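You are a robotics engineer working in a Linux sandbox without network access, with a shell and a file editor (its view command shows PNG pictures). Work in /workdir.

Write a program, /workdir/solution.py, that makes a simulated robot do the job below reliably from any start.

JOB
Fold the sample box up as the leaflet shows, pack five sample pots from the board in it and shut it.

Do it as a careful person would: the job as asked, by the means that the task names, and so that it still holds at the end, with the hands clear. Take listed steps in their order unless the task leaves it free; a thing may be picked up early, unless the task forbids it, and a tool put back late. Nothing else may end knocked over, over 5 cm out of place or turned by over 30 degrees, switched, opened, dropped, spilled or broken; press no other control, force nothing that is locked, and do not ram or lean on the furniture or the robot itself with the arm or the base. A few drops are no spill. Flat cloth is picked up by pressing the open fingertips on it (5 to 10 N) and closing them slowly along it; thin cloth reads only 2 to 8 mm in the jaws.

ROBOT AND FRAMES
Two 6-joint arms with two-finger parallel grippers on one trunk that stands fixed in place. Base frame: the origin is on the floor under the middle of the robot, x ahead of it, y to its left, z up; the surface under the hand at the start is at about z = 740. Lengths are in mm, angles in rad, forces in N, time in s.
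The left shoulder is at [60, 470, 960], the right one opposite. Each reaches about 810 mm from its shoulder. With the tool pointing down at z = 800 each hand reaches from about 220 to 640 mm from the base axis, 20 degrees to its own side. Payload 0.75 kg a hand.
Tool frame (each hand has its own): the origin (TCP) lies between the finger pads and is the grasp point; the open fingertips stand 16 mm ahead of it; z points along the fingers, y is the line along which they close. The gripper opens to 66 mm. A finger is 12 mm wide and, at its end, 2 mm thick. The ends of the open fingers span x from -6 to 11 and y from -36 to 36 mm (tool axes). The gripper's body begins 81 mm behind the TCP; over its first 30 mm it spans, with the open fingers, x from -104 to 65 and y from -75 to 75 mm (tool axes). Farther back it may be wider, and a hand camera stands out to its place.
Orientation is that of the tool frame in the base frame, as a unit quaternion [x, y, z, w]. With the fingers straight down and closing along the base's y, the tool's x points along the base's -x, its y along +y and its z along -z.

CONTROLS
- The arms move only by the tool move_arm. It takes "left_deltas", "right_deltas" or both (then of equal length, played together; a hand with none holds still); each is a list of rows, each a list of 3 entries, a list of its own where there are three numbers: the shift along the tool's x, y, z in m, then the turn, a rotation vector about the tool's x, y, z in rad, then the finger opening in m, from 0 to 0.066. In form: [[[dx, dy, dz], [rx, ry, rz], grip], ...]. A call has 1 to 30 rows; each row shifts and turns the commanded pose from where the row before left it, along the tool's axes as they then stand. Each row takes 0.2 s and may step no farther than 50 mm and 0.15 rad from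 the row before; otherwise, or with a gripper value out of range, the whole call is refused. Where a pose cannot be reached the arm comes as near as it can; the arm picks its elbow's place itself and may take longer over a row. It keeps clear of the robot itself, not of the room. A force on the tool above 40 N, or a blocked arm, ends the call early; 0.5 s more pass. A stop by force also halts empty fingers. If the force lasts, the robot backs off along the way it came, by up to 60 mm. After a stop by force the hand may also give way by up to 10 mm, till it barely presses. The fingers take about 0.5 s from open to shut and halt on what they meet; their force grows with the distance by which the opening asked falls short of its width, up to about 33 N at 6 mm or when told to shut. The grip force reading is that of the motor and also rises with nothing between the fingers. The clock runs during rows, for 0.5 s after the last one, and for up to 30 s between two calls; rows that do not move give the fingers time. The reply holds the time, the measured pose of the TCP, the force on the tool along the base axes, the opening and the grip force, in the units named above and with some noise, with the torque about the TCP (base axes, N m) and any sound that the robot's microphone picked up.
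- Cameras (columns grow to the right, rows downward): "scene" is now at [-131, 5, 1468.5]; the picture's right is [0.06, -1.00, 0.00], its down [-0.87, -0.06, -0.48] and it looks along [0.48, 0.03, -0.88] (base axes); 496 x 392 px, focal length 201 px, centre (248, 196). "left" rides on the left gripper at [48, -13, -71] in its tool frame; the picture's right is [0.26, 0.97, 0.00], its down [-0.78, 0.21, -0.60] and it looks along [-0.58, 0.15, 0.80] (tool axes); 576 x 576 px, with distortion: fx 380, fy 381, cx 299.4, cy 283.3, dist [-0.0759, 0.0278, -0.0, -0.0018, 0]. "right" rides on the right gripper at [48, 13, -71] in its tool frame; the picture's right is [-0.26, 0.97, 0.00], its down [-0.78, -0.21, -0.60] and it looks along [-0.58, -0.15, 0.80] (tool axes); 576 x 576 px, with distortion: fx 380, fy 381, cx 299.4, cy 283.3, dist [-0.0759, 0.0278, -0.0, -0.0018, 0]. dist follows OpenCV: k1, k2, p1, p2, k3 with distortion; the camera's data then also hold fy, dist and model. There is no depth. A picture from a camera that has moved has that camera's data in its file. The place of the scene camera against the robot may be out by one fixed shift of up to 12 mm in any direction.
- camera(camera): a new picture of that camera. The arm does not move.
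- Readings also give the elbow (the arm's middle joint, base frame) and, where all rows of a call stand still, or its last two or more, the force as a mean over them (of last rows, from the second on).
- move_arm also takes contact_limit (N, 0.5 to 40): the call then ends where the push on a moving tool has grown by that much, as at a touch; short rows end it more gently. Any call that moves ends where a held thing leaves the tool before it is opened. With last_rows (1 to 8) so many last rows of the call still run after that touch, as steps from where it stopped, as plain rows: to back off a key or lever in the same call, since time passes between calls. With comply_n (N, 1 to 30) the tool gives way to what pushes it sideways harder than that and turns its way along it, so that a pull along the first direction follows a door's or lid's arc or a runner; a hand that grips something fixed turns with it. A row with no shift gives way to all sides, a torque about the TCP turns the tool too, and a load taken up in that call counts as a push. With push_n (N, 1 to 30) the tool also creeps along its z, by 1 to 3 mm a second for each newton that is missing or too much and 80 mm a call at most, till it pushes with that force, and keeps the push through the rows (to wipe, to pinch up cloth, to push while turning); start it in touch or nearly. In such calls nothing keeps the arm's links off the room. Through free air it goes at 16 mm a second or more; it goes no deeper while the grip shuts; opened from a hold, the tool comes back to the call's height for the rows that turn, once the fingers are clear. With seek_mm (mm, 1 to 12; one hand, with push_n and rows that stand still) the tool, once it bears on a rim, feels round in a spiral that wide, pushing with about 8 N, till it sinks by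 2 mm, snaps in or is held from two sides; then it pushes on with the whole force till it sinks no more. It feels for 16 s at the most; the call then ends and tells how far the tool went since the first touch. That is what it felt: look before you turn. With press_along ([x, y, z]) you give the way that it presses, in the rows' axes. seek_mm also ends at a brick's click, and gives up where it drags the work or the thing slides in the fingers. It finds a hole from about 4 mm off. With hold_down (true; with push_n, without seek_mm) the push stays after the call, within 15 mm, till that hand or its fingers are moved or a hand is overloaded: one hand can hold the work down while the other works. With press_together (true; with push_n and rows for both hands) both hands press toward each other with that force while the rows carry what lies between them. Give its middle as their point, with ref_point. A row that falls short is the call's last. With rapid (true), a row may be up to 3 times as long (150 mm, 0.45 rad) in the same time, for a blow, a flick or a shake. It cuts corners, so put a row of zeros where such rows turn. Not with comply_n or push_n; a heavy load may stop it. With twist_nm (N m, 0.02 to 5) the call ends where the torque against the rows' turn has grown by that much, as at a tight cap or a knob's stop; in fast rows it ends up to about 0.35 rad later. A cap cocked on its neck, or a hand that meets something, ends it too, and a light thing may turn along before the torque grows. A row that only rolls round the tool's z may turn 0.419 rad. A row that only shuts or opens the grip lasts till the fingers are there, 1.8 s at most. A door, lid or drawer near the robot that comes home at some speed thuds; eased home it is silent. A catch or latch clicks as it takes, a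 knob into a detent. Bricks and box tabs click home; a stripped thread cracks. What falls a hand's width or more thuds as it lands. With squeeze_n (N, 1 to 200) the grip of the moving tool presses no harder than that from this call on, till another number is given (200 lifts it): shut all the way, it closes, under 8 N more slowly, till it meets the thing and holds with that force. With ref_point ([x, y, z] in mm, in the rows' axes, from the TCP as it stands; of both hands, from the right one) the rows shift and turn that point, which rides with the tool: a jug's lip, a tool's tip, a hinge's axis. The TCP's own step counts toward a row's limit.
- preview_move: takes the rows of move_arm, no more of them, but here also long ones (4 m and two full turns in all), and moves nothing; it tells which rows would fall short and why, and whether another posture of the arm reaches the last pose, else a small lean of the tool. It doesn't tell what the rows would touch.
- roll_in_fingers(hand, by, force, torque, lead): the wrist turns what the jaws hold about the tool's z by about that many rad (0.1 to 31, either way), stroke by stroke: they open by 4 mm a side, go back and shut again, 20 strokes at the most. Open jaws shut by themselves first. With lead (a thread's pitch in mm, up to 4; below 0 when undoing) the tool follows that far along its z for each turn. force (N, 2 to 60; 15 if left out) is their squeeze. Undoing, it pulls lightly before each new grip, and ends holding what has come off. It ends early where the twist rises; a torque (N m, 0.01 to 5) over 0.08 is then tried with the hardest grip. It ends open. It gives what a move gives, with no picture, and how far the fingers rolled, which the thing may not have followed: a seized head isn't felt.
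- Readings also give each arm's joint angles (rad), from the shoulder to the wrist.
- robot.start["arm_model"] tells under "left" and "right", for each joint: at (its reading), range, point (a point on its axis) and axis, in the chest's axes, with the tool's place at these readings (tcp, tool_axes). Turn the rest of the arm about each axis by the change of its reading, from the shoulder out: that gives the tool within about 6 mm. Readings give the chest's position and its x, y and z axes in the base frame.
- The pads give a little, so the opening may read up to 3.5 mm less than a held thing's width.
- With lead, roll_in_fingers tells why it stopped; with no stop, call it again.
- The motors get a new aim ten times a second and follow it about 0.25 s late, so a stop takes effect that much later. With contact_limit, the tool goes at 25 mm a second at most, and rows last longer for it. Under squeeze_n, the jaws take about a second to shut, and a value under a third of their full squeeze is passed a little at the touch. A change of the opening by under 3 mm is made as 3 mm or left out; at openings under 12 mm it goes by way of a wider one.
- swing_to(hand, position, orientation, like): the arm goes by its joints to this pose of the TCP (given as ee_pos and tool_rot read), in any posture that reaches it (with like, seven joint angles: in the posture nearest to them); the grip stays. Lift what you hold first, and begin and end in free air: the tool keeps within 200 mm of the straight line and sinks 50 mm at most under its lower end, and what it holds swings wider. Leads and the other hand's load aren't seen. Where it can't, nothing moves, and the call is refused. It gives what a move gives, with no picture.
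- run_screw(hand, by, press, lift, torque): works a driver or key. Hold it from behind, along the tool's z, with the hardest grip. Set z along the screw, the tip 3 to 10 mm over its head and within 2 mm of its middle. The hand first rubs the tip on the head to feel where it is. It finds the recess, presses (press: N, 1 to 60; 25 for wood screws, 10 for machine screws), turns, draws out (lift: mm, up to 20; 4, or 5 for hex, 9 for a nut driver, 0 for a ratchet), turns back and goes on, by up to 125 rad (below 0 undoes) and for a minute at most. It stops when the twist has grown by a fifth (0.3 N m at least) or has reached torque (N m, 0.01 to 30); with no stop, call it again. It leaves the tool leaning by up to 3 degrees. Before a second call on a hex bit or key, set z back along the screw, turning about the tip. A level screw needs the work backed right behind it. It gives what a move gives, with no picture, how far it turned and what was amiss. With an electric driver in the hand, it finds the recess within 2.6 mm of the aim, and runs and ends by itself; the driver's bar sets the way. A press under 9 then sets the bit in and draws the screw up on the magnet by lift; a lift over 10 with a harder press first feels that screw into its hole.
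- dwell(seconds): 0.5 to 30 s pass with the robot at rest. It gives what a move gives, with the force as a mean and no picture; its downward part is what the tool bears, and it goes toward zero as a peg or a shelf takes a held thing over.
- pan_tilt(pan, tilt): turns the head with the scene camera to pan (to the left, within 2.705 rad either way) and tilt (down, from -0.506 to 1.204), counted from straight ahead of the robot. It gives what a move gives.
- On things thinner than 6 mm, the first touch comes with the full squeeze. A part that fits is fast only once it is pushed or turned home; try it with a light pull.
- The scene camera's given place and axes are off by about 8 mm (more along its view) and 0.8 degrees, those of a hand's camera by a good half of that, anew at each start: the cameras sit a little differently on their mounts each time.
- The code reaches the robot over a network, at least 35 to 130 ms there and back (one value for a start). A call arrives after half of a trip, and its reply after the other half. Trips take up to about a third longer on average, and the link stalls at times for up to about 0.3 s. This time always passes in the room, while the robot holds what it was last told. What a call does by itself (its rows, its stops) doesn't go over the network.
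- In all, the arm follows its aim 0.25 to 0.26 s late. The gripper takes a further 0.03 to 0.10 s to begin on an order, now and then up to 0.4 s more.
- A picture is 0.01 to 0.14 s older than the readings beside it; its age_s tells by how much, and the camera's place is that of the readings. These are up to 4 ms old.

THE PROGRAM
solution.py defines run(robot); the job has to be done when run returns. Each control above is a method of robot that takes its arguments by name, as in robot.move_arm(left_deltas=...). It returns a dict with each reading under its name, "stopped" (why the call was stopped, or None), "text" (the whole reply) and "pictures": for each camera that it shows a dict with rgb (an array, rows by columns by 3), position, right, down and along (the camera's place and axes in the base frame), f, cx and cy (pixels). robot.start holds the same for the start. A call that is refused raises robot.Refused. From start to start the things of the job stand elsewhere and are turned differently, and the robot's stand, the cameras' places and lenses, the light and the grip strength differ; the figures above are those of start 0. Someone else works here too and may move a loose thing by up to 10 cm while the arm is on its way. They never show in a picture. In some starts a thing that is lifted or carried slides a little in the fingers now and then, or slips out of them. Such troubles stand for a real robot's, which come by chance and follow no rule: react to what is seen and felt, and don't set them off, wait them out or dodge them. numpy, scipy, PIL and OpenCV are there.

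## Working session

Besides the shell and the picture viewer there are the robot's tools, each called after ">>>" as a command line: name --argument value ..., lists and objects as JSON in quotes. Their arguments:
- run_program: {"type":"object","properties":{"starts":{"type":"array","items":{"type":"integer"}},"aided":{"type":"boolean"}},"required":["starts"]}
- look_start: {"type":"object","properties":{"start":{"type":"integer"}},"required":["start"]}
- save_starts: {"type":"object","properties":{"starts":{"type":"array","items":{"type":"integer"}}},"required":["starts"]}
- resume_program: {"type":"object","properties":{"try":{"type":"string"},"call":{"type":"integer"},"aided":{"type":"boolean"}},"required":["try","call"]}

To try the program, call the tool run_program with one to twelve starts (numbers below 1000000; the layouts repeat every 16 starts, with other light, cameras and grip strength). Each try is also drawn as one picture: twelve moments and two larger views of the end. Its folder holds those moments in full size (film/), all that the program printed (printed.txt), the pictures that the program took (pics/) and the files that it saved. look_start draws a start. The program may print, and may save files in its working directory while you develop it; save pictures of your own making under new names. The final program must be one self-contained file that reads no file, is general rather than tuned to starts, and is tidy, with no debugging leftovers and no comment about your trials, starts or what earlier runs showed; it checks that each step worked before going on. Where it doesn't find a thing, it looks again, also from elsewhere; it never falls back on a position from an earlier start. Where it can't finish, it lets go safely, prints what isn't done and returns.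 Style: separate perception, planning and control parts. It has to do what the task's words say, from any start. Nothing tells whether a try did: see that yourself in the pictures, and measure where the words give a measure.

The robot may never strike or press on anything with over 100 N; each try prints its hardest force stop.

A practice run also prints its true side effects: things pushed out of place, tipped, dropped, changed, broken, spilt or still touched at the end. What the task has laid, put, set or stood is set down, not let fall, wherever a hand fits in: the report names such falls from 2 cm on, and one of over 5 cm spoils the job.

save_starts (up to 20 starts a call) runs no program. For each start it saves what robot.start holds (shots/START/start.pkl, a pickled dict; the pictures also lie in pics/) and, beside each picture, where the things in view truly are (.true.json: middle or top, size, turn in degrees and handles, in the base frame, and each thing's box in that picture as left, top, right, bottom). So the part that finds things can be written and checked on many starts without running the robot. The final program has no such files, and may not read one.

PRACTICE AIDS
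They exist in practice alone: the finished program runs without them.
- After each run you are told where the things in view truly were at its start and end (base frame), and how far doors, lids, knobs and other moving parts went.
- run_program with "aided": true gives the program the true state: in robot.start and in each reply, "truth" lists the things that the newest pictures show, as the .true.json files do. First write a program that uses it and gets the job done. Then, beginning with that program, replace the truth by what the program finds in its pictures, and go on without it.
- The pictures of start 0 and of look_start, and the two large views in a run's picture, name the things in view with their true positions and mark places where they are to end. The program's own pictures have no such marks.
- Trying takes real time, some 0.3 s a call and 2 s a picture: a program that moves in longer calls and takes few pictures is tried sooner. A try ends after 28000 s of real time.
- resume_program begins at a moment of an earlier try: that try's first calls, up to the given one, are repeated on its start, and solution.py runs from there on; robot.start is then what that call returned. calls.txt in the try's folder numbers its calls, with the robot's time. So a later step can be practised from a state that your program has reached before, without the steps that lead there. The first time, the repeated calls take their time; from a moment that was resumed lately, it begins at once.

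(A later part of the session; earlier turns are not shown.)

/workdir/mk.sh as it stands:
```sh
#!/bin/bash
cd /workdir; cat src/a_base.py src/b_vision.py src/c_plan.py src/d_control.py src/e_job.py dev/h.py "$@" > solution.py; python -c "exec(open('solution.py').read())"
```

```bash
cd /workdir && cat src/b_vision.py
```

```text
# ======================================================================================================================
# Perception: models of the things are laid over the pictures and moved until their edges match
# ======================================================================================================================

# How the logarithms of red, green and blue rise from the surroundings into a thing; UNKNOWN takes any change.
CARD_TONE, BOARD_TONE, WHITE_TONE, UNKNOWN = np.array([[-1.2, 3.4, -1.2], [-3, 6.3, -3], [0, 0, 0.8], [0, 0, 0]])
ANY_TONES = np.array([[0, 1, 0], [-1, 2, -1], [1.5, 0, -1.5]], np.float32)
CLEAR_EDGE = 0.2
JOINT_DOUBT = np.radians([0.5, 1.2, 1.5, 2.0, 3.0, 2.0])
MOUNT_DOUBT = {'scene': (8, 8, 8, 0.8, 0.8, 0.8), 'left': (4, 4, 4, 0.3, 0.3, 0.3), 'right': (4, 4, 4, 0.3, 0.3, 0.3)}
POSE_DOUBT = (0.8, 0.8, 0.8, 0.2, 0.2, 0.2)


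@dataclass
class Calibration:
    """Where a camera is said to sit on its hand, and how the arm and the camera differ from what is said."""
    seat: Frame = None
    joints: np.ndarray = field(default_factory=lambda: np.zeros(6))
    shift: np.ndarray = field(default_factory=lambda: np.zeros(3))
    mount: np.ndarray = field(default_factory=lambda: np.zeros(6))


def read_pose(reading, hand):
    return np.array(reading[hand + '_ee_pos'], float), Rotation.from_quat(reading[hand + '_tool_rot']).as_matrix()


def read_joints(reading, hand):
    return solve_arm(hand, *read_pose(reading, hand))


def read_gap(reading, hand):
    return float(np.clip(reading[hand + '_finger_gap'], 0, FULL_GAP))


def read_camera(picture):
    axes = Rotation.from_matrix(np.column_stack([picture['right'], picture['down'], picture['along']]))
    return Frame(np.array(picture['position'], float), axes.as_matrix())


def first_calibrations(start):
    seats = {hand: Frame(*read_pose(start, hand)).inverse() @ read_camera(start['pictures'][hand]) for hand in HANDS}
    return {camera: Calibration(seats.get(camera)) for camera in ('scene',) + HANDS}


class View:
    """One picture and the place of the camera that took it."""

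    def __init__(self, camera, picture, reading, calibrations):
        self.camera, self.calibrations = camera, calibrations
        self.tones = np.log(cv2.GaussianBlur(picture['rgb'].astype(np.float32), (0, 0), 0.8) + 10)
        self.focal = np.array([picture['f'], picture.get('fy', picture['f'])])
        self.centre = np.array([picture['cx'], picture['cy']])
        self.distortion = np.array(picture.get('dist', np.zeros(5)), float)
        self.joints = {hand: read_joints(reading, hand) for hand in HANDS}
        self.gaps = {hand: read_gap(reading, hand) for hand in HANDS}
        self.mounted = calibrations[camera].seat or read_camera(picture)
        if camera in HANDS:
            tool = read_camera(picture) @ self.mounted.inverse()
            self.joints[camera] = solve_arm(camera, tool.origin, tool.rot)
        self.nudge = np.zeros(6)
        self.blind = self.find_blind()

    def carrier(self):
        """The true frame of the hand that carries the camera."""
        if self.camera not in HANDS:
            return Frame.flat(0, 0, 0)
        calibration = self.calibrations[self.camera]
        arm = Arm(self.camera, self.joints[self.camera] + calibration.joints)
        return Frame(arm.tcp + calibration.shift, arm.rot) @ Frame.of_step(self.nudge)

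    def frame(self):
        return self.carrier() @ self.mounted @ Frame.of_step(self.calibrations[self.camera].mount)

    def project(self, points):
        """Pixels of points given in the camera's frame."""
        flat = points[..., :2] / np.maximum(points[..., 2:], 1)
        x, y = flat[..., 0], flat[..., 1]
        k1, k2, p1, p2, _ = self.distortion
        r2 = np.minimum(x * x + y * y, 2.5)
        skew = np.stack([2 * p1 * x * y + p2 * (r2 + 2 * x * x), p1 * (r2 + 2 * y * y) + 2 * p2 * x * y], -1)
        return (flat * (1 + k1 * r2 + k2 * r2 * r2)[..., None] + skew) * self.focal + self.centre

    def rays(self, pixels):
        matrix = np.array([[self.focal[0], 0, self.centre[0]], [0, self.focal[1], self.centre[1]], Z])
        flat = cv2.undistortPoints(np.asarray(pixels, float).reshape(-1, 1, 2), matrix, self.distortion)[:, 0]
        return unit(vectors(*flat.T, 1)) @ self.frame().rot.T

    def find_blind(self, cell=4):
        """The pixels in which the robot itself, or the rim of the picture, is in the way."""
        rows, columns = self.tones.shape[:2]
        grid = np.stack(np.meshgrid(np.arange(cell / 2, columns, cell), np.arange(cell / 2, rows, cell)), -1)
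        eye, rays = self.frame().origin, self.rays(grid)
        blind = PLINTH.hides(eye, eye + 1500 * rays, 6)
        for hand in HANDS:
            if hand == self.camera:
                centres, radii = self.carrier().out(hand_balls(self.gaps[hand])) - eye, HAND_BALLS[:, 3] + 3
                centres, radii = centres[BALL_SIDES != 0], radii[BALL_SIDES != 0]
            else:
                arm = Arm(hand, self.joints[hand] + self.calibrations[hand].joints)
                centres, radii = arm.balls(self.gaps[hand]) - eye, BALL_RADII + 8
            ahead = np.maximum(rays @ centres.T, 0)
            blind |= ((centres ** 2).sum(-1) - ahead ** 2 < radii ** 2).any(-1)
        blind = cv2.resize(blind.reshape(grid.shape[:2]).astype(np.uint8), (columns, rows), interpolation=0)
        return np.pad(blind[3:-3, 3:-3], 3, constant_values=1) > 0

    def index(self, pixels):
        rows, columns = self.blind.shape
        return (np.clip(pixels[..., 1] + 0.5, 0, rows - 1).astype(int),
                np.clip(pixels[..., 0] + 0.5, 0, columns - 1).astype(int))

    def match(self, inner, outer, tone):
        """For each row of pairs of points in the camera's frame, how well the pairs lie across edges."""
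        inner, outer = self.index(self.project(inner)), self.index(self.project(outer))
        strength = edge_strength(self.tones[inner] - self.tones[outer], tone) / CLEAR_EDGE
        return (np.clip(strength - 0.4, -0.4, 1) * ~(self.blind[inner] | self.blind[outer])).mean(-1)


def edge_strength(change, tone):
    strength = (change * tone).sum(-1)
    return strength if tone.any(-1).all() else np.where(tone.any(-1), strength, np.linalg.norm(change @ ANY_TONES.T, axis=-1))


@dataclass
class Edges:
    """Points on the edges of a thing, each with the way along and out of the edge, its tone and the part it is on."""
    points: np.ndarray
    along: np.ndarray
    outward: np.ndarray
    tone: np.ndarray
    part: np.ndarray

    @staticmethod
    def of_outline(corners, step, tone, part=0, closed=True):
        """For corners that run counterclockwise round a flat face."""
        corners = np.asarray(corners, float)
        ends = np.roll(corners, -1, axis=0)
        normal = unit(np.cross(corners - corners[0], ends - corners[0]).sum(0))
        points, along = [], []
        for a, b in zip(corners, ends if closed else ends[:-1]):
            count = int(np.linalg.norm(b - a) / step + 0.3)
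            points += [a + (b - a) * (i + 0.5) / count for i in range(count)]
            along += [unit(b - a)] * count
        return Edges(np.array(points), np.array(along), np.cross(along, normal), np.tile(tone, (len(points), 1)),
                     np.full(len(points), part))

    def __len__(self):
        return len(self.points)

    def __add__(self, other):
        return Edges(*(np.concatenate(pair) for pair in zip(vars(self).values(), vars(other).values())))

    def __getitem__(self, chosen):
        return Edges(*(part[chosen] for part in vars(self).values()))

    def placed(self, frames):
        origins, rots = np.array([f.origin for f in frames])[self.part], np.array([f.rot for f in frames])[self.part]
        return Edges(rotate(rots, self.points) + origins, rotate(rots, self.along), rotate(rots, self.outward),
                     self.tone, np.zeros_like(self.part))


class Shape:
    """A rigid thing on the table, with the numbers that place it: x, y and yaw."""

    def __init__(self, values, outline=None):
        self.values, self.outline = np.array(values, float), outline

    def frames(self, view):
        return [on_table(self.values[:3])]

    def edges(self, view):
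        return self.outline


def trace_blank():
    """The edges of all panels, and for each point on a crease the number of the panel that turns about it."""
    def rectangle(xs, ys):
        return vectors(np.take(sorted(xs), (0, 1, 1, 0)), np.take(sorted(ys), (0, 0, 1, 1)), CARD)

    names, traced, creases = list(PANELS), [], []
    for number, (name, panel) in enumerate(PANELS.items()):
        corners = vectors(*panel.outline.T, CARD)
        if cv2.contourArea(panel.outline.astype(np.float32), oriented=True) < 0:
            corners = corners[::-1]
        edges = Edges.of_outline(corners, 5, CARD_TONE, number)
        crease = np.zeros(len(edges), int)
        for other, neighbour in enumerate(PANELS.values()):
            beyond = (edges.points + 1.2 * edges.outward)[:, :2]
            meets = [cv2.pointPolygonTest(neighbour.outline.astype(np.float32), tuple(p), False) > 0 for p in beyond]
            if other != number:
                crease[meets] = max(number, other)
        if name == 'inner wall':
            on_tab = (np.abs(np.abs(edges.points[:, 0]) - np.mean(TAB_SPAN)) < np.ptp(TAB_SPAN) / 2)
            edges.points[on_tab & (edges.outward[:, 1] < -0.9), 1] -= TAB_LENGTH
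        traced.append(edges)
        creases.append(crease)
    for side in (-1, 1):
        slot = Edges.of_outline(rectangle(np.multiply(side, SLOT_SPAN), SLOT_ROW), 4, -CARD_TONE, names.index('base'))
        traced.append(slot)
        creases.append(np.zeros(len(slot), int))
    return sum(traced[1:], traced[0]), np.concatenate(creases)


BLANK_EDGES, BLANK_CREASES = trace_blank()


class BoxShape(Shape):
    """The box, with the angle of every panel after its place."""

    def __init__(self, box):
        super().__init__(np.r_[box.place, list(box.angles.values())])

    @property
    def box(self):
        return Box(*self.values[:3], dict(zip(list(PANELS)[1:], self.values[3:])))

    def frames(self, view):
        return list(self.box.panel_frames().values())

    def edges(self, view):
        frames, eye = self.frames(view), view.frame().origin
        angles = np.r_[90.0, self.values[3:]]
        edges = BLANK_EDGES[np.abs(angles[BLANK_CREASES]) > 30]
        creased = BLANK_CREASES[np.abs(angles[BLANK_CREASES]) > 30] > 0
        raised = np.array([frame.rot[2, 2] < 0.97 or frame.out(PANELS[name].frame.origin)[2] > TABLE_Z + 8
                           for name, frame in zip(PANELS, frames)])[edges.part]
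        edges.tone[raised | creased] = UNKNOWN
        edges.points[raised, 2] = CARD / 2
        placed = edges.placed(frames)
        near = placed.points + 5 * unit(eye - placed.points)
        hidden = [solid.hides(eye, near) & (edges.part != part) for part, solid in enumerate(self.box.solids().values())]
        return edges[~np.any(hidden, axis=0)]


class PotShape(Shape):
    """A pot, placed by x, y, an idle yaw and the height of its foot over the table."""

    def frames(self, view):
        return [Frame.flat(*self.values[:2], 0, TABLE_Z + self.values[3])]

    def edges(self, view):
        circle = np.linspace(0, 360, 36, endpoint=False)
        outward = vectors(cosd(circle), sind(circle), 0)
        rim = Edges(POT_RADIUS * outward + POT_HEIGHT * Z, np.cross(Z, outward), outward,
                    np.tile(WHITE_TONE, (len(circle), 1)), np.zeros(len(circle), int))
        rim.points[outward @ self.frames(view)[0].into(view.frame().origin) > POT_RADIUS, 2] -= POT_LID
        return rim


class Fingers(Shape):
    """The two open fingers of the hand that carries the camera."""

    def frames(self, view):
        return [view.carrier()]

    def edges(self, view):
        lines = []
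        for side in (-1, 1):
            inner, outer = vectors([-1.14, 9.12], side * (view.gaps[view.camera] / 2 - 0.18), TIP_AHEAD)
            corners = [inner + vectors(-10.2, 2.4 * side, -30), inner, outer, outer + vectors(5, 10.7 * side, -25)]
            lines.append(Edges.of_outline(corners, 1.6, UNKNOWN, closed=False))
        return lines[0] + lines[1]


class Sighting:
    """One thing in one view: where its edges should show, and where edges do show nearby."""

    def __init__(self, view, shape, screens=()):
        self.view, self.shape, self.screens = view, shape, screens

    def visible(self):
        edges = self.shape.edges(self.view)
        points, frame = edges.placed(self.shape.frames(self.view)).points, self.view.frame()
        local = frame.into(points)
        seen = local[:, 2] > 20
        if not isinstance(self.shape, Fingers):
            seen &= ~self.view.blind[self.view.index(self.view.project(local))]
        for solid in self.screens:
            seen &= ~solid.hides(frame.origin, points)
        return edges[seen]

    def pixels(self, offset=0.0):
        points = self.edges.placed(self.shape.frames(self.view)).points
        return self.view.project(self.view.frame().into(points + offset))

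    def measure(self, reach):
        self.edges = self.visible()
        placed, pixels = self.edges.placed(self.shape.frames(self.view)), self.pixels()
        self.normals = unit(self.pixels(placed.along) - pixels)[:, ::-1] * (1, -1)
        self.normals *= np.sign(((self.pixels(placed.outward) - pixels) * self.normals).sum(-1) + 1e-9)[:, None]
        self.found, self.weights = pixels, np.zeros(len(pixels))
        if not len(pixels):
            return
        steps = np.arange(-reach - 1.5, reach + 1.6, 0.5)
        line = (pixels[:, None] + steps[:, None] * self.normals[:, None]).astype(np.float32)
        tones = cv2.remap(self.view.tones, line, None, cv2.INTER_LINEAR, borderMode=cv2.BORDER_REPLICATE)
        strength, steps = edge_strength(tones[:, :-4] - tones[:, 4:], self.edges.tone[:, None]), steps[2:-2]
        best = np.argmax((strength * np.exp(-0.5 * (steps / reach) ** 2))[:, 1:-1], axis=1) + 1
        before, peak, after = (strength[np.arange(len(best)), best + k] for k in (-1, 0, 1))
        between = np.clip((before - after) / np.minimum(before + after - 2 * peak, -1e-6) / 2, -1, 1)
        self.found = pixels + (steps[best] + between / 2)[:, None] * self.normals
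        self.weights = np.clip(2 * peak / CLEAR_EDGE - 0.3, 0, 1)

    def misses(self):
        return ((self.found - self.pixels()) * self.normals).sum(-1)

    def agreement(self):
        """For each visible point of an edge, how far the picture bears it out."""
        self.measure(4)
        return self.weights * (np.abs(self.misses()) < 2.2)


def adjust(sightings, unknowns, reaches):
    """Changes the unknowns, given as (values, expected values, doubts), until the models' edges lie on the pictures'."""
    free = [(values, i, mean, doubt) for values, means, doubts in unknowns
            for i, (mean, doubt) in enumerate(zip(np.broadcast_to(means, len(values)).tolist(), doubts)) if doubt > 0]
    for reach in reaches:
        for sighting in sightings:
            sighting.measure(reach)
        misses, weights = np.concatenate([s.misses() for s in sightings]), np.concatenate([s.weights for s in sightings])
        slopes = np.zeros((len(misses), len(free)))
        for column, (values, i, _, doubt) in enumerate(free):
            values[i] += doubt / 100
            slopes[:, column] = 100 * (misses - np.concatenate([s.misses() for s in sightings]))
            values[i] -= doubt / 100
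        astray, step = np.array([(mean - values[i]) / doubt for values, i, mean, doubt in free]), np.zeros(len(free))
        for _ in range(8):
            trust = slopes.T * weights / (1 + ((misses - slopes @ step) / (reach / 4)) ** 2) / 4
            step = np.linalg.solve(trust @ slopes + np.eye(len(free)), trust @ misses + astray)
        for (values, i, _, doubt), change in zip(free, step):
            values[i] += change * doubt


def grid(*axes):
    return np.stack(np.meshgrid(*axes, indexing='ij'), -1).reshape(-1, len(axes))


def around(middle, reach, step):
    return middle + step * np.arange(-round(reach / step), round(reach / step) + 1)


def rate_places(view, shape, places, slack, count=110):
    """How well the picture shows the thing at each of many places (x, y, yaw), give or take the slack."""
    edges = shape.edges(view).placed(shape.frames(view))
    edges = edges[np.unique(np.linspace(0, len(edges) - 1, count).astype(int))]
    home, camera = on_table(shape.values[:3]), view.frame()
    pairs = [home.into(edges.points + way * slack * edges.outward) for way in (-1, 1)]
    ratings = []
    for some in np.array_split(places, len(places) // 2000 + 1):
        rots, origins = np.swapaxes(turn(2, some[:, 2]), 1, 2), vectors(some[:, :1], some[:, 1:2], TABLE_Z)
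        ratings.append(view.match(*(camera.into(points @ rots + origins) for points in pairs), edges.tone))
    return np.concatenate(ratings)


def search(view, shape, places, step, yaw_step):
    """Puts the thing at the best of these places, which lie a step apart; tells how well it shows there."""
    ratings = rate_places(view, shape, places, step)
    best = places[np.argsort(ratings)[-40:]]
    finer = (best[:, None] + grid(*[around(0, s / 2, s / 4) for s in (step, step, yaw_step)])).reshape(-1, 3)
    ratings = rate_places(view, shape, finer, max(step / 2, 3.0), 300)
    shape.values[:3] = finer[np.argmax(ratings)]
    return ratings.max()


def align(view, shape, reach):
    """Turns a hand's view by up to so many degrees, till the thing shows where it is held to be."""
    edges = Sighting(view, shape).visible().placed(shape.frames(view))
    camera, hand = view.frame(), view.carrier()
    turns = grid(around(0, reach, 0.8), around(0, reach, 0.8), around(0, reach, 2.0))
    rots = Rotation.from_rotvec(turns, degrees=True).as_matrix()
    slack = 0.014 * np.linalg.norm(edges.points - camera.origin, axis=1, keepdims=True)
    ratings = view.match(*(camera.into(edges.points + way * slack * edges.outward) @ rots for way in (-1, 1)), edges.tone)
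    rot = view.mounted.rot @ rots[np.argmax(ratings)] @ view.mounted.rot.T
    pivot = hand.into(camera.origin)
    view.nudge[:] = np.r_[pivot - rot @ pivot, np.degrees(to_rotvec(rot))]
    view.blind = view.find_blind()


def find_mount(view):
    """From the sight of its own fingers, finds where a hand's camera sits."""
    fingers, mount = Fingers([]), view.calibrations[view.camera].mount
    sighting = Sighting(view, fingers)
    mount[:] = 0
    sighting.measure(1)
    shifts = grid(around(0, 13, 1), around(0, 12, 1), around(0, 14, 2))
    pixels = view.project(view.mounted.into(sighting.edges.points) - shifts[:, None])
    tones = cv2.GaussianBlur(view.tones, (0, 0), 1.5)
    change = tones[view.index(pixels - 3 * sighting.normals)] - tones[view.index(pixels + 3 * sighting.normals)]
    mount[:3] = shifts[np.argmax(np.minimum(edge_strength(change, UNKNOWN), 0.4).mean(-1))]
    adjust([sighting], [(mount, 0, MOUNT_DOUBT[view.camera])], (8, 5, 3))
    return sighting.agreement().mean()


def calibrate(views, shape):
    """Finds the errors of the arms and cameras, together with the place of the box, from several views of it."""
    calibrations, sightings = views[0].calibrations, [Sighting(view, shape) for view in views]
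    unknowns = [(shape.values, shape.values, (30, 30, 10))]
    for camera in sorted({view.camera for view in views}):
        unknowns.append((calibrations[camera].mount, 0, MOUNT_DOUBT[camera]))
        if camera in HANDS:
            unknowns += [(calibrations[camera].joints, 0, JOINT_DOUBT), (calibrations[camera].shift, 0, (1.5, 1.5, 1.5))]
    for view in views:
        if view.camera in HANDS:
            sightings.append(Sighting(view, Fingers([])))
            unknowns.append((view.nudge, 0, POSE_DOUBT))
    adjust(sightings, unknowns, (5, 4, 3))
    return [s.agreement().mean() for s in sightings]


def find_blank(view):
    shape = BoxShape(Box(400, 0, 0))
    search(view, shape, grid(np.arange(190, 680, 14.0), np.arange(-480, 560, 14.0), np.arange(-180, 180, 6.0)), 14, 6)
    sighting = Sighting(view, shape)
    adjust([sighting], [(shape.values, shape.values, (30, 30, 10))], (3, 2))
    return shape if sighting.agreement().sum() > 130 else None


def find_pots(view, middle, reach, foot, least=0.45):
    """The pots that stand at this height near a place, the clearest first."""
    eye = view.frame().origin
    step = max(2.0, np.linalg.norm(eye - vectors(*middle, TABLE_Z)) / 250)
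    places = grid(around(middle[0], reach[0], step), around(middle[1], reach[1], step), [0.0])
    ratings = rate_places(view, PotShape([*middle, 0, foot]), places, 2 + step / 2)
    pots = []
    while ratings.max() > least and len(pots) < 2 * POT_COUNT:
        pot = PotShape([*places[np.argmax(ratings)], foot])
        adjust([Sighting(view, pot)], [(pot.values, pot.values, (5, 5))], (4, 3))
        ratings[np.linalg.norm(places[:, :2] - pot.values[:2], axis=1) < 1.7 * POT_RADIUS] = -1
        pots.append(vectors(*pot.values[:2], TABLE_Z + foot))
    return pots


def find_board(view, pots):
    middle = np.median(pots, axis=0)
    corners = vectors(*(np.array([(-1, -1), (1, -1), (1, 1), (-1, 1)]) * BOARD_HALF[:2]).T, 2 * BOARD_HALF[2])
    shape = Shape([*middle[:2], 0], Edges.of_outline(corners, 5, BOARD_TONE))
    places = grid(around(middle[0], 60, 6), around(middle[1], 60, 6), np.arange(0, 180, 3.0))
    inside = np.abs(rotate(turn(2, -places[:, 2:]), np.array(pots) - vectors(places[:, :1], places[:, 1:2], 0)))
    carried = (inside[..., :2] < np.array(BOARD_HALF[:2]) - POT_RADIUS / 2).all(-1).sum(-1)
    search(view, shape, places[carried == carried.max()], 6, 3)
    adjust([Sighting(view, shape, map(pot_solid, pots))], [(shape.values, shape.values, (4, 4, 2))], (2,))
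    return shape.values


def find_leaflet(view):
    """The place of the leaflet, which faces the robot, or None."""
    shape = Shape([600, 400, -90], Edges.of_outline(LEAFLET_SHEET, 8, WHITE_TONE))
    places = grid(np.arange(300, 950, 16.0), np.arange(-800, 800, 16.0), np.arange(-150, -29, 5.0))
    if search(view, shape, places, 16, 5) < 0.4:
        return None
    adjust([Sighting(view, shape)], [(shape.values, shape.values, (10, 10, 4))], (3, 2))
    return shape.values


def find_box(views, box, screens, loose=()):
    """Fits the box as it was last known to these views. The loose panels may stand at any angle."""
    shape = BoxShape(box)
    sightings = [Sighting(view, shape, screens) for view in views]
    doubts = [6, 6, 2] + [6 * (angle > 10 or name in loose) for name, angle in box.angles.items()]
    unknowns = [(shape.values, shape.values.copy(), doubts)] + [(view.nudge, 0, POSE_DOUBT) for view in views]
    adjust(sightings, unknowns, (12, 8, 5, 3))
    return shape.box, np.concatenate([s.agreement() for s in sightings])
```

```bash
cd /workdir && ./mk.sh dev/x2.py && echo ok
```

```text
ok
```

>>> resume_program --try "032_start1" --call 160 --aided true

```text
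start 1: the program ran to its end; ended at 466 s after 41 calls; force stops 0; side effects: none; picture: runs/033_start1/film.png
truly, at the start (base frame, mm): sample box middle [315.0, 136.0, 741.0], turned -98.0 degrees; sample pot middle [314.0, -292.0, 761.0], turned -177.0 degrees; sample box inside top [316.0, 135.0, 743.0], turned -98.0 degrees; sample pot middle [412.0, -152.0, 761.0], turned 115.0 degrees; sample pot middle [322.0, -141.0, 761.0], turned 132.0 degrees; sample pot middle [363.0, -222.0, 761.0], turned 149.0 degrees; sample pot middle [273.0, -211.0, 761.0], turned 166.0 degrees; sample box right side middle [297.0, 11.0, 741.0], turned to 0.0 degrees (shut 90.0, open 0.0); sample box right back ear middle [395.0, -3.0, 741.0], turned to 0.0 degrees (shut 90.0, open 0.0); sample box back wall middle [413.0, 122.0, 741.0], turned to -0.0 degrees (shut 90.0, open 0.0); sample box right lid wing middle [492.0, -6.0, 741.0], turned to 0.0 degrees (shut 90.0, open 0.0); sample box lid middle [505.0, 109.0, 741.0], turned to 0.0 degrees (shut 90.0, open 0.0); sample box front wall middle [217.0, 149.0, 741.0], turned to -0.0 degrees (shut 90.0, open 0.0); board middle [330.0, -199.0, 744.0], turned 145.0 degrees; sample box left side middle [332.0, 260.0, 741.0], turned to 0.0 degrees (shut 90.0, open 0.0); sample box left back ear middle [429.0, 247.0, 741.0], turned to 0.0 degrees (shut 90.0, open 0.0)
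truly, at the end (base frame, mm): sample box middle [498.0, 163.0, 742.0], turned -110.0 degrees; sample pot middle [314.0, -292.0, 761.0], turned -177.0 degrees; sample box inside top [500.0, 162.0, 743.0], turned -110.0 degrees; sample pot middle [412.0, -152.0, 761.0], turned 115.0 degrees; sample pot middle [322.0, -141.0, 761.0], turned 132.0 degrees; sample pot middle [363.0, -222.0, 761.0], turned 149.0 degrees; sample pot middle [273.0, -211.0, 761.0], turned 166.0 degrees; sample box left front ear middle [450.0, 268.0, 773.0], turned to 70.6 degrees (shut 90.0, open 0.0); sample box inner wall middle [354.0, 215.0, 746.0], turned to 11.4 degrees (shut 90.0, open 0.0); sample box right front ear middle [393.0, 113.0, 773.0], turned to 67.1 degrees (shut 90.0, open 0.0); sample box wall top middle [379.0, 206.0, 742.0], turned to 0.4 degrees (shut 90.0, open 0.0); sample box front wall middle [405.0, 196.0, 742.0], turned to 0.0 degrees (shut 90.0, open 0.0); sample box left side middle [535.0, 265.0, 765.0], turned to 72.4 degrees (shut 90.0, open 0.0); sample box right side middle [461.0, 61.0, 765.0], turned to 73.8 degrees (shut 90.0, open 0.0); sample box left back ear middle [601.0, 215.0, 773.0], turned to 71.2 degrees (shut 90.0, open 0.0); sample box right back ear middle [544.0, 58.0, 772.0], turned to 72.7 degrees (shut 90.0, open 0.0)
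truly, parts that move: sample box right side turns from 90 (shut) to 0 (open) degrees: 0 at the start, 0 to 129.3 on the way, 73.8 at the end; sample box right back ear turns from 90 (shut) to 0 (open) degrees: 0 at the start, 0 to 125.3 on the way, 72.7 at the end; sample box back wall turns from 90 (shut) to 0 (open) degrees: -0 at the start, -0.3 to 0.1 on the way, -0 at the end; sample box right lid wing turns from 90 (shut) to 0 (open) degrees: 0 at the start, 0 to 0.1 on the way, 0.1 at the end; sample box lid turns from 90 (shut) to 0 (open) degrees: 0 at the start, 0 to 0 on the way, -0 at the end; sample box front wall turns from 90 (shut) to 0 (open) degrees: -0 at the start, -0.1 to 0.4 on the way, 0 at the end; sample box left side turns from 90 (shut) to 0 (open) degrees: 0 at the start, 0 to 73.9 on the way, 72.4 at the end; sample box left back ear turns from 90 (shut) to 0 (open) degrees: 0 at the start, 0 to 122.3 on the way, 71.2 at the end
 -3.7 -0.5] LBE:+7
== station2 call 170 t 408 [ 484.  170. -110.] RS:74 RFE:67 RBE:73 LS:72 LFE:71 LBE:71
  plan ('left', 8, 4.0, None)
   fit 173 l [-3.  -0.4 -0.2] 
   seat -2.5 | [ 484.  170. -110.] RS:74 RFE:67 RBE:73 LS:72 LFE:71 LBE:71
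   rock 53.4 50.2 | [ 483.  170. -110.] RS:74 RFE:67 RBE:73 WT:8 IW:13 LS:72 LFE:71 LBE:71
   eased | [ 486.  169. -110.] RS:74 RFE:67 RBE:73 LS:72 LFE:71 LBE:71
   rock 50.7 49.0 | [ 484.  169. -110.] RS:74 RFE:67 RBE:73 WT:11 IW:31 LS:72 LFE:71 LBE:71
   eased | [ 485.  169. -110.] RS:74 RFE:67 RBE:73 IW:11 LS:72 LFE:71 LBE:71
   fork [   0.  -168.6    3. ] [  -1.  -168.8    1.9] [0.6 0.6 2.3] 35.7 | [ 486.  168. -110.] RS:74 RFE:67 RBE:73 IW:11 LS:72 LFE:71 LBE:71
   shut [  -0.  -141.5   32.9] [   0.1 -142.    32.7] [ 1.  -0.6 -3.8] 0.0 | [ 498.  163. -110.] RS:74 RFE:67 RBE:73 IW:11 LS:72 LFE:71 LBE:71
   fold [   0.  -128.    37.4] [  -0.7 -129.    36.6] [-1.8 -3.6  0.2] 0.0 | [ 498.  163. -110.] RS:74 RFE:67 RBE:73 IW:11 LS:72 LFE:71 LBE:71
   fold [   0.  -113.8   36.4] [   0.3 -115.3   35.1] [-2.8 -4.   1.1] 0.0 | [ 498.  163. -110.] RS:74 RFE:67 RBE:73 IW:11 LS:72 LFE:71 LBE:71
   fold [   0.  -101.1   30. ] [  -0.  -102.9   29.5] [-2.3 -5.4  0.6] 0.0 | [ 498.  163. -110.] RS:74 RFE:67 RBE:73 IW:11 LS:72 LFE:71 LBE:71
   press [  0.  -97.   29.1] [ -1.2 -99.5  22.3] [ 2.8  7.3 -1.7] 19.9 | [ 498.  163. -110.] RS:74 RFE:67 RBE:73 IW:11 LS:72 LFE:71 LBE:71
   press [  0.  -89.1  18.4] [ -1.4 -92.9  12.4] [ 2.   6.5 -2.3] 19.9 | [ 498.  163. -110.] RS:74 RFE:67 RBE:73 IW:11 LS:72 LFE:71 LBE:71
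   press [  0.  -85.8   8.3] [ -2.1 -90.1   2.7] [ 1.8  4.8 -0.9] 19.9 | [ 498.  163. -110.] RS:74 RFE:67 RBE:73 IW:11 LS:72 LFE:71 LBE:71
   peak | [ 498.  163. -110.] RS:74 RFE:67 RBE:73 IW:11 LS:72 LFE:71 LBE:71
   leave [  -0.  -129.7   99.3] [   0.1 -130.2   98. ] [-0.6  0.7 -2.2] 34.0 | [ 498.  163. -110.] RS:74 RFE:67 RBE:73 IW:11 LS:72 LFE:71 LBE:71
   fit 201 l [-8.2  1.3  0.5] RBE:+4 IW:-11
== inner call 201 t 466 [ 498.  163. -110.] RS:74 RFE:67 RBE:73 IW:11 LS:72 LFE:71 LBE:71
  plan None
Traceback (most recent call last):
  File "solution.py", line 1673, in front
    plan=pick(ways);st=j.begin(plan);hand=plan.hand;bias=j.prise(plan,st);j.trace('leave',hand,st['leave']);j.look(hand,(0,-74))
                       ~~~~~~~^^^^^^
  File "solution.py", line 1463, in begin
    rig, other = self.rig, OTHER[plan.hand]
                                 ^^^^^^^^^
AttributeError: 'NoneType' object has no attribute 'hand'
```

```bash
cd /workdir && cat tmp/p1.py tmp/why.py && cat tmp/top.py | head -40 && cat tmp/t1.py | head -40 && cat mm.py mont.py
```

```text
import sys,time,pickle,glob,os;sys.path.insert(0,'.')
exec(open('src/a_base.py').read()+open('src/b_vision.py').read()+open('src/c_plan.py').read())
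np.set_printoptions(precision=1,suppress=True,linewidth=220)
LAY={0:((409,206,-19),(406,-205,165),(708,427,-76)),1:((315,136,-98),(330,-199,145),(676,545,-96)),2:((295,114,-119),(416,-249,178),(566,495,-96)),3:((341,211,-88),(363,-107,33),(662,630,-77)),4:((350,170,-4),(315,-234,143),(640,505,-81)),5:((301,221,27),(315,-125,27),(699,527,-90)),6:((370,232,-65),(452,-57,191),(797,637,-88)),7:((404,277,-96),(434,-72,242),(731,660,-104)),8:((294,197,-63),(433,-136,-59),(639,567,-77)),9:((344,172,-68),(388,-141,200),(719,583,-94)),10:((326,103,-29),(395,-186,-57),(667,433,-78)),11:((327,128,-80),(329,-161,64),(562,531,-85)),12:((336,204,-102),(472,-112,147),(714,558,-84)),13:((304,292,-96),(328,-103,153),(552,618,-98)),14:((338,290,-123),(374,-125,-82),(632,615,-95)),15:((381,261,-51),(479,-145,147),(760,600,-85))}
def world(s):
    b,bo,lf=LAY[s];F=on_table(bo)
    return World(Box(*b),np.array(bo,float),np.array(lf,float),[F.out([x,y,9]) for x,y in ((-40,-85),(-40,0),(-40,85),(40,43),(40,-43))])
if __name__=='__main__':
  t=time.time();flap_ways('left side');print(time.time()-t)
  for s in LAY:
    w=world(s);t=time.time();o=[]
    for n in ('left side','right side'):
        p=choose(flap_ways(n),w);o.append(p and (p.hand,round(p.merit),p.way.cost))
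    print(s,o,round(time.time()-t,2))
exec(open("tmp/p2.py").read().rsplit("if __name__",1)[0])
def why(way,hand,w):
    path=way.outline.placed(w.box.frame);q=solve_arm(hand,path.tcp,path.rot);balls=Arm(hand,q).balls(way.outline.gap)
    print(' joint',joint_room(hand,q).min().round(),'rim',round(min(99,rim_room(w,way.stages))),'jump',np.abs(np.diff(q,axis=0)).max().round(1))
    names=['plinth','board']+(['sheet','plate'] if w.leaflet is not None else [])+['pot']*len(w.pots)
    for st in way.stages:
        ww=w.bent(st);S=list(zip(names,ww.fixtures()))+[('packed',s) for s in ww.contents()]+list(ww.box.raised_solids().items());o=[]
        for n,s in S:
            c=s.distance(balls)-BALL_RADII;c=np.where(ON_FINGER,np.inf if n in way.touching else 3*(c-FINGER_MARGIN),c-BODY_MARGIN)
            if c.min()<8: i,k=np.unravel_index(c.argmin(),c.shape);o.append(f'{n} {c.min():.0f} row{i} ball{HAND_BALLS[k,:3].astype(int) if k<len(HAND_BALLS) else "fore"}')
        print('  ',{k[:7]:v for k,v in st.items()},'table',np.where(ON_FINGER,np.inf,balls[...,2]-743-BALL_RADII-BODY_MARGIN).min().round(),o)
    if way.held_on: print('  hold',plan_hold(OTHER[hand],w,way,balls)[1])
w2=w.bent({'left side':74,'right side':74,**{n:70 for n in PANELS if 'ear' in n}})
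exec(open('tmp/t1.py').read().split("if __name__")[0])
ims=[]
for s in range(16):
    try: L,V,cal,T=load(s);v=V[0];rgb=L[0]['picture']['rgb']
    except Exception as e:
        st=pickle.load(open(f'shots/{s}/start.pkl','rb'));cal=first_calibrations(st);v=View('scene',st['pictures']['scene'],st,cal);rgb=st['pictures']['scene']['rgb']
    xs=np.arange(1000,100,-3.);ys=np.arange(800,-600,-3.)
    P=np.stack(np.broadcast_arrays(xs[:,None],ys[None],740.),-1);px=v.project(v.frame().into(P)).astype(np.float32)
    im=cv2.remap(np.ascontiguousarray(rgb[...,::-1]),px,None,cv2.INTER_LINEAR);im=(255*(im/255)**.75).astype(np.uint8)
    for x in range(200,1000,200):
        for y in range(-400,800,200): cv2.drawMarker(im,(int((800-y)/3),int((1000-x)/3)),(0,255,255) if y else (0,0,255),0,5)
    cv2.putText(im,str(s),(5,25),0,.8,(0,255,255),2);ims.append(im)
mont(ims,4,1)
import sys,time;sys.path.insert(0,'.');sys.path.insert(0,'tmp')
exec(open('src/a_base.py').read()+open('src/b_vision.py').read())
import pickle,glob
from mont import mont
np.set_printoptions(precision=1,suppress=True,linewidth=220)
def draw(view,sights,scale=1):
    im=np.clip(np.exp(view.tones)-10,0,255);im=(255*(im/255)**.75).astype(np.uint8)[...,::-1].copy();im[view.blind]=im[view.blind]*.6+[60,0,0]
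    im=cv2.resize(im,None,fx=scale,fy=scale,interpolation=cv2.INTER_CUBIC)
    for s in sights:
        a=s.agreement()
        for p,w in zip(s.pixels(),a): cv2.circle(im,tuple(((p+.5)*scale).astype(int)),1,(0,int(255*w),int(255*(1-w))),-1)
    return im if view.camera=='scene' else im[::-1,::-1]
def load(s):
    L=pickle.load(open(glob.glob(f'runs/02[45]_start{s}/log.pkl')[0],'rb'));cal=first_calibrations(pickle.load(open(f'shots/{s}/start.pkl','rb')))
    T=[t for e in L for t in e['truth'] if t['name']=='sample box'][0]
    return L,[View(e['camera'],e['picture'],e['reading'],cal) for e in L],cal,np.r_[T['centre'][:2],T['yaw']]
if __name__=='__main__':
  for s in eval(sys.argv[1]):
    L,V,cal,T=load(s);t0=time.time()
    shape=BoxShape(Box(400,0,0));places=grid(np.arange(200,620,14.),np.arange(-400,500,14.),np.arange(-180,180,6.))
    r=search(V[0],shape,places,14,6);t1=time.time()
    adjust([Sighting(V[0],shape)],[(shape.values,shape.values,(30,30,10))],(3,2))
    print(s,'scene',round(r,2),shape.values[:3]-T,'%.1fs'%(t1-t0))
    V=V[:-1]
    for h in HANDS:
        vs=[v for v in V if v.camera==h]
        if vs and (m:=find_mount(vs[0]))<.9: print(' mount',h,m)
        for v in vs:
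            align(v,shape,7);adjust([Sighting(v,shape)],[(v.nudge,0,(25,25,25,4,4,4))],(12,8,5,3))
    ag=calibrate(V,shape)
    print(' box',shape.values[:3]-T,'agree',round(ag[0],2),round(min(ag[1:]),2),'%.1fs'%(time.time()-t1))
    for h in HANDS: print(' ',h,np.degrees(cal[h].joints),cal[h].shift,cal[h].mount,'nudge',np.abs([v.nudge for v in V if v.camera==h] or [np.zeros(6)]).max(0))
  mont([draw(v,[Sighting(v,shape)]+([Sighting(v,Fingers([]))] if v.camera in HANDS else [])) for v in V],4,.8)
import cv2,numpy as np,glob,sys
from mont import mont
# mm.py folder slice cols scale : all pictures of a run, in order
run=glob.glob(f'runs/{sys.argv[1]}*')[0]
fs=sorted(glob.glob(f'{run}/pics/*.png'))
fs=eval('fs['+sys.argv[2]+']') if ':' in sys.argv[2] else [fs[int(i)] for i in sys.argv[2].split(',')]
ims=[]
for f in fs:
    im=cv2.imread(f)
    if 'scene' not in f: im=im[::-1,::-1].copy()
    im=(255*(im/255.)**0.8).astype(np.uint8)
    cv2.putText(im,f.split('/')[-1][:-4],(5,25),0,0.8,(0,255,255),2); ims.append(im)
mont(ims,int(sys.argv[3]),float(sys.argv[4]))
import cv2,numpy as np,glob,sys
def mont(ims,cols,scale=1.0,out='tmp/a.png'):
    H=max(i.shape[0] for i in ims);W=max(i.shape[1] for i in ims)
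    ims=[np.pad(i,((0,H-i.shape[0]),(0,W-i.shape[1]),(0,0))) for i in ims]
    while len(ims)%cols: ims.append(ims[0]*0)
    g=np.vstack([np.hstack(ims[i:i+cols]) for i in range(0,len(ims),cols)])
    if scale!=1: g=cv2.resize(g,None,fx=scale,fy=scale,interpolation=cv2.INTER_AREA if scale<1 else cv2.INTER_CUBIC)
    cv2.imwrite(out,g)
if __name__=='__main__':
    # mont.py run pattern slice cols scale
    run=glob.glob(f'runs/{int(sys.argv[1]):03d}_*')[0]
    fs=sorted(glob.glob(f'{run}/pics/*{sys.argv[2]}.png'))
    fs=eval('fs['+sys.argv[3]+']') if ':' in sys.argv[3] else [fs[int(i)] for i in sys.argv[3].split(',')]
    ims=[]
    for f in fs:
        im=cv2.imread(f)
        if 'scene' in f:
            im=cv2.resize(im[60:300,110:390],(576,494),interpolation=cv2.INTER_CUBIC)
        else: im=im[::-1,::-1].copy()
        im=(255*(im/255.)**0.75).astype(np.uint8)
        cv2.putText(im,f.split('/')[-1][:-4],(5,25),0,0.8,(0,255,255),2); ims.append(im)
    mont(ims,int(sys.argv[4]),float(sys.argv[5]))
```

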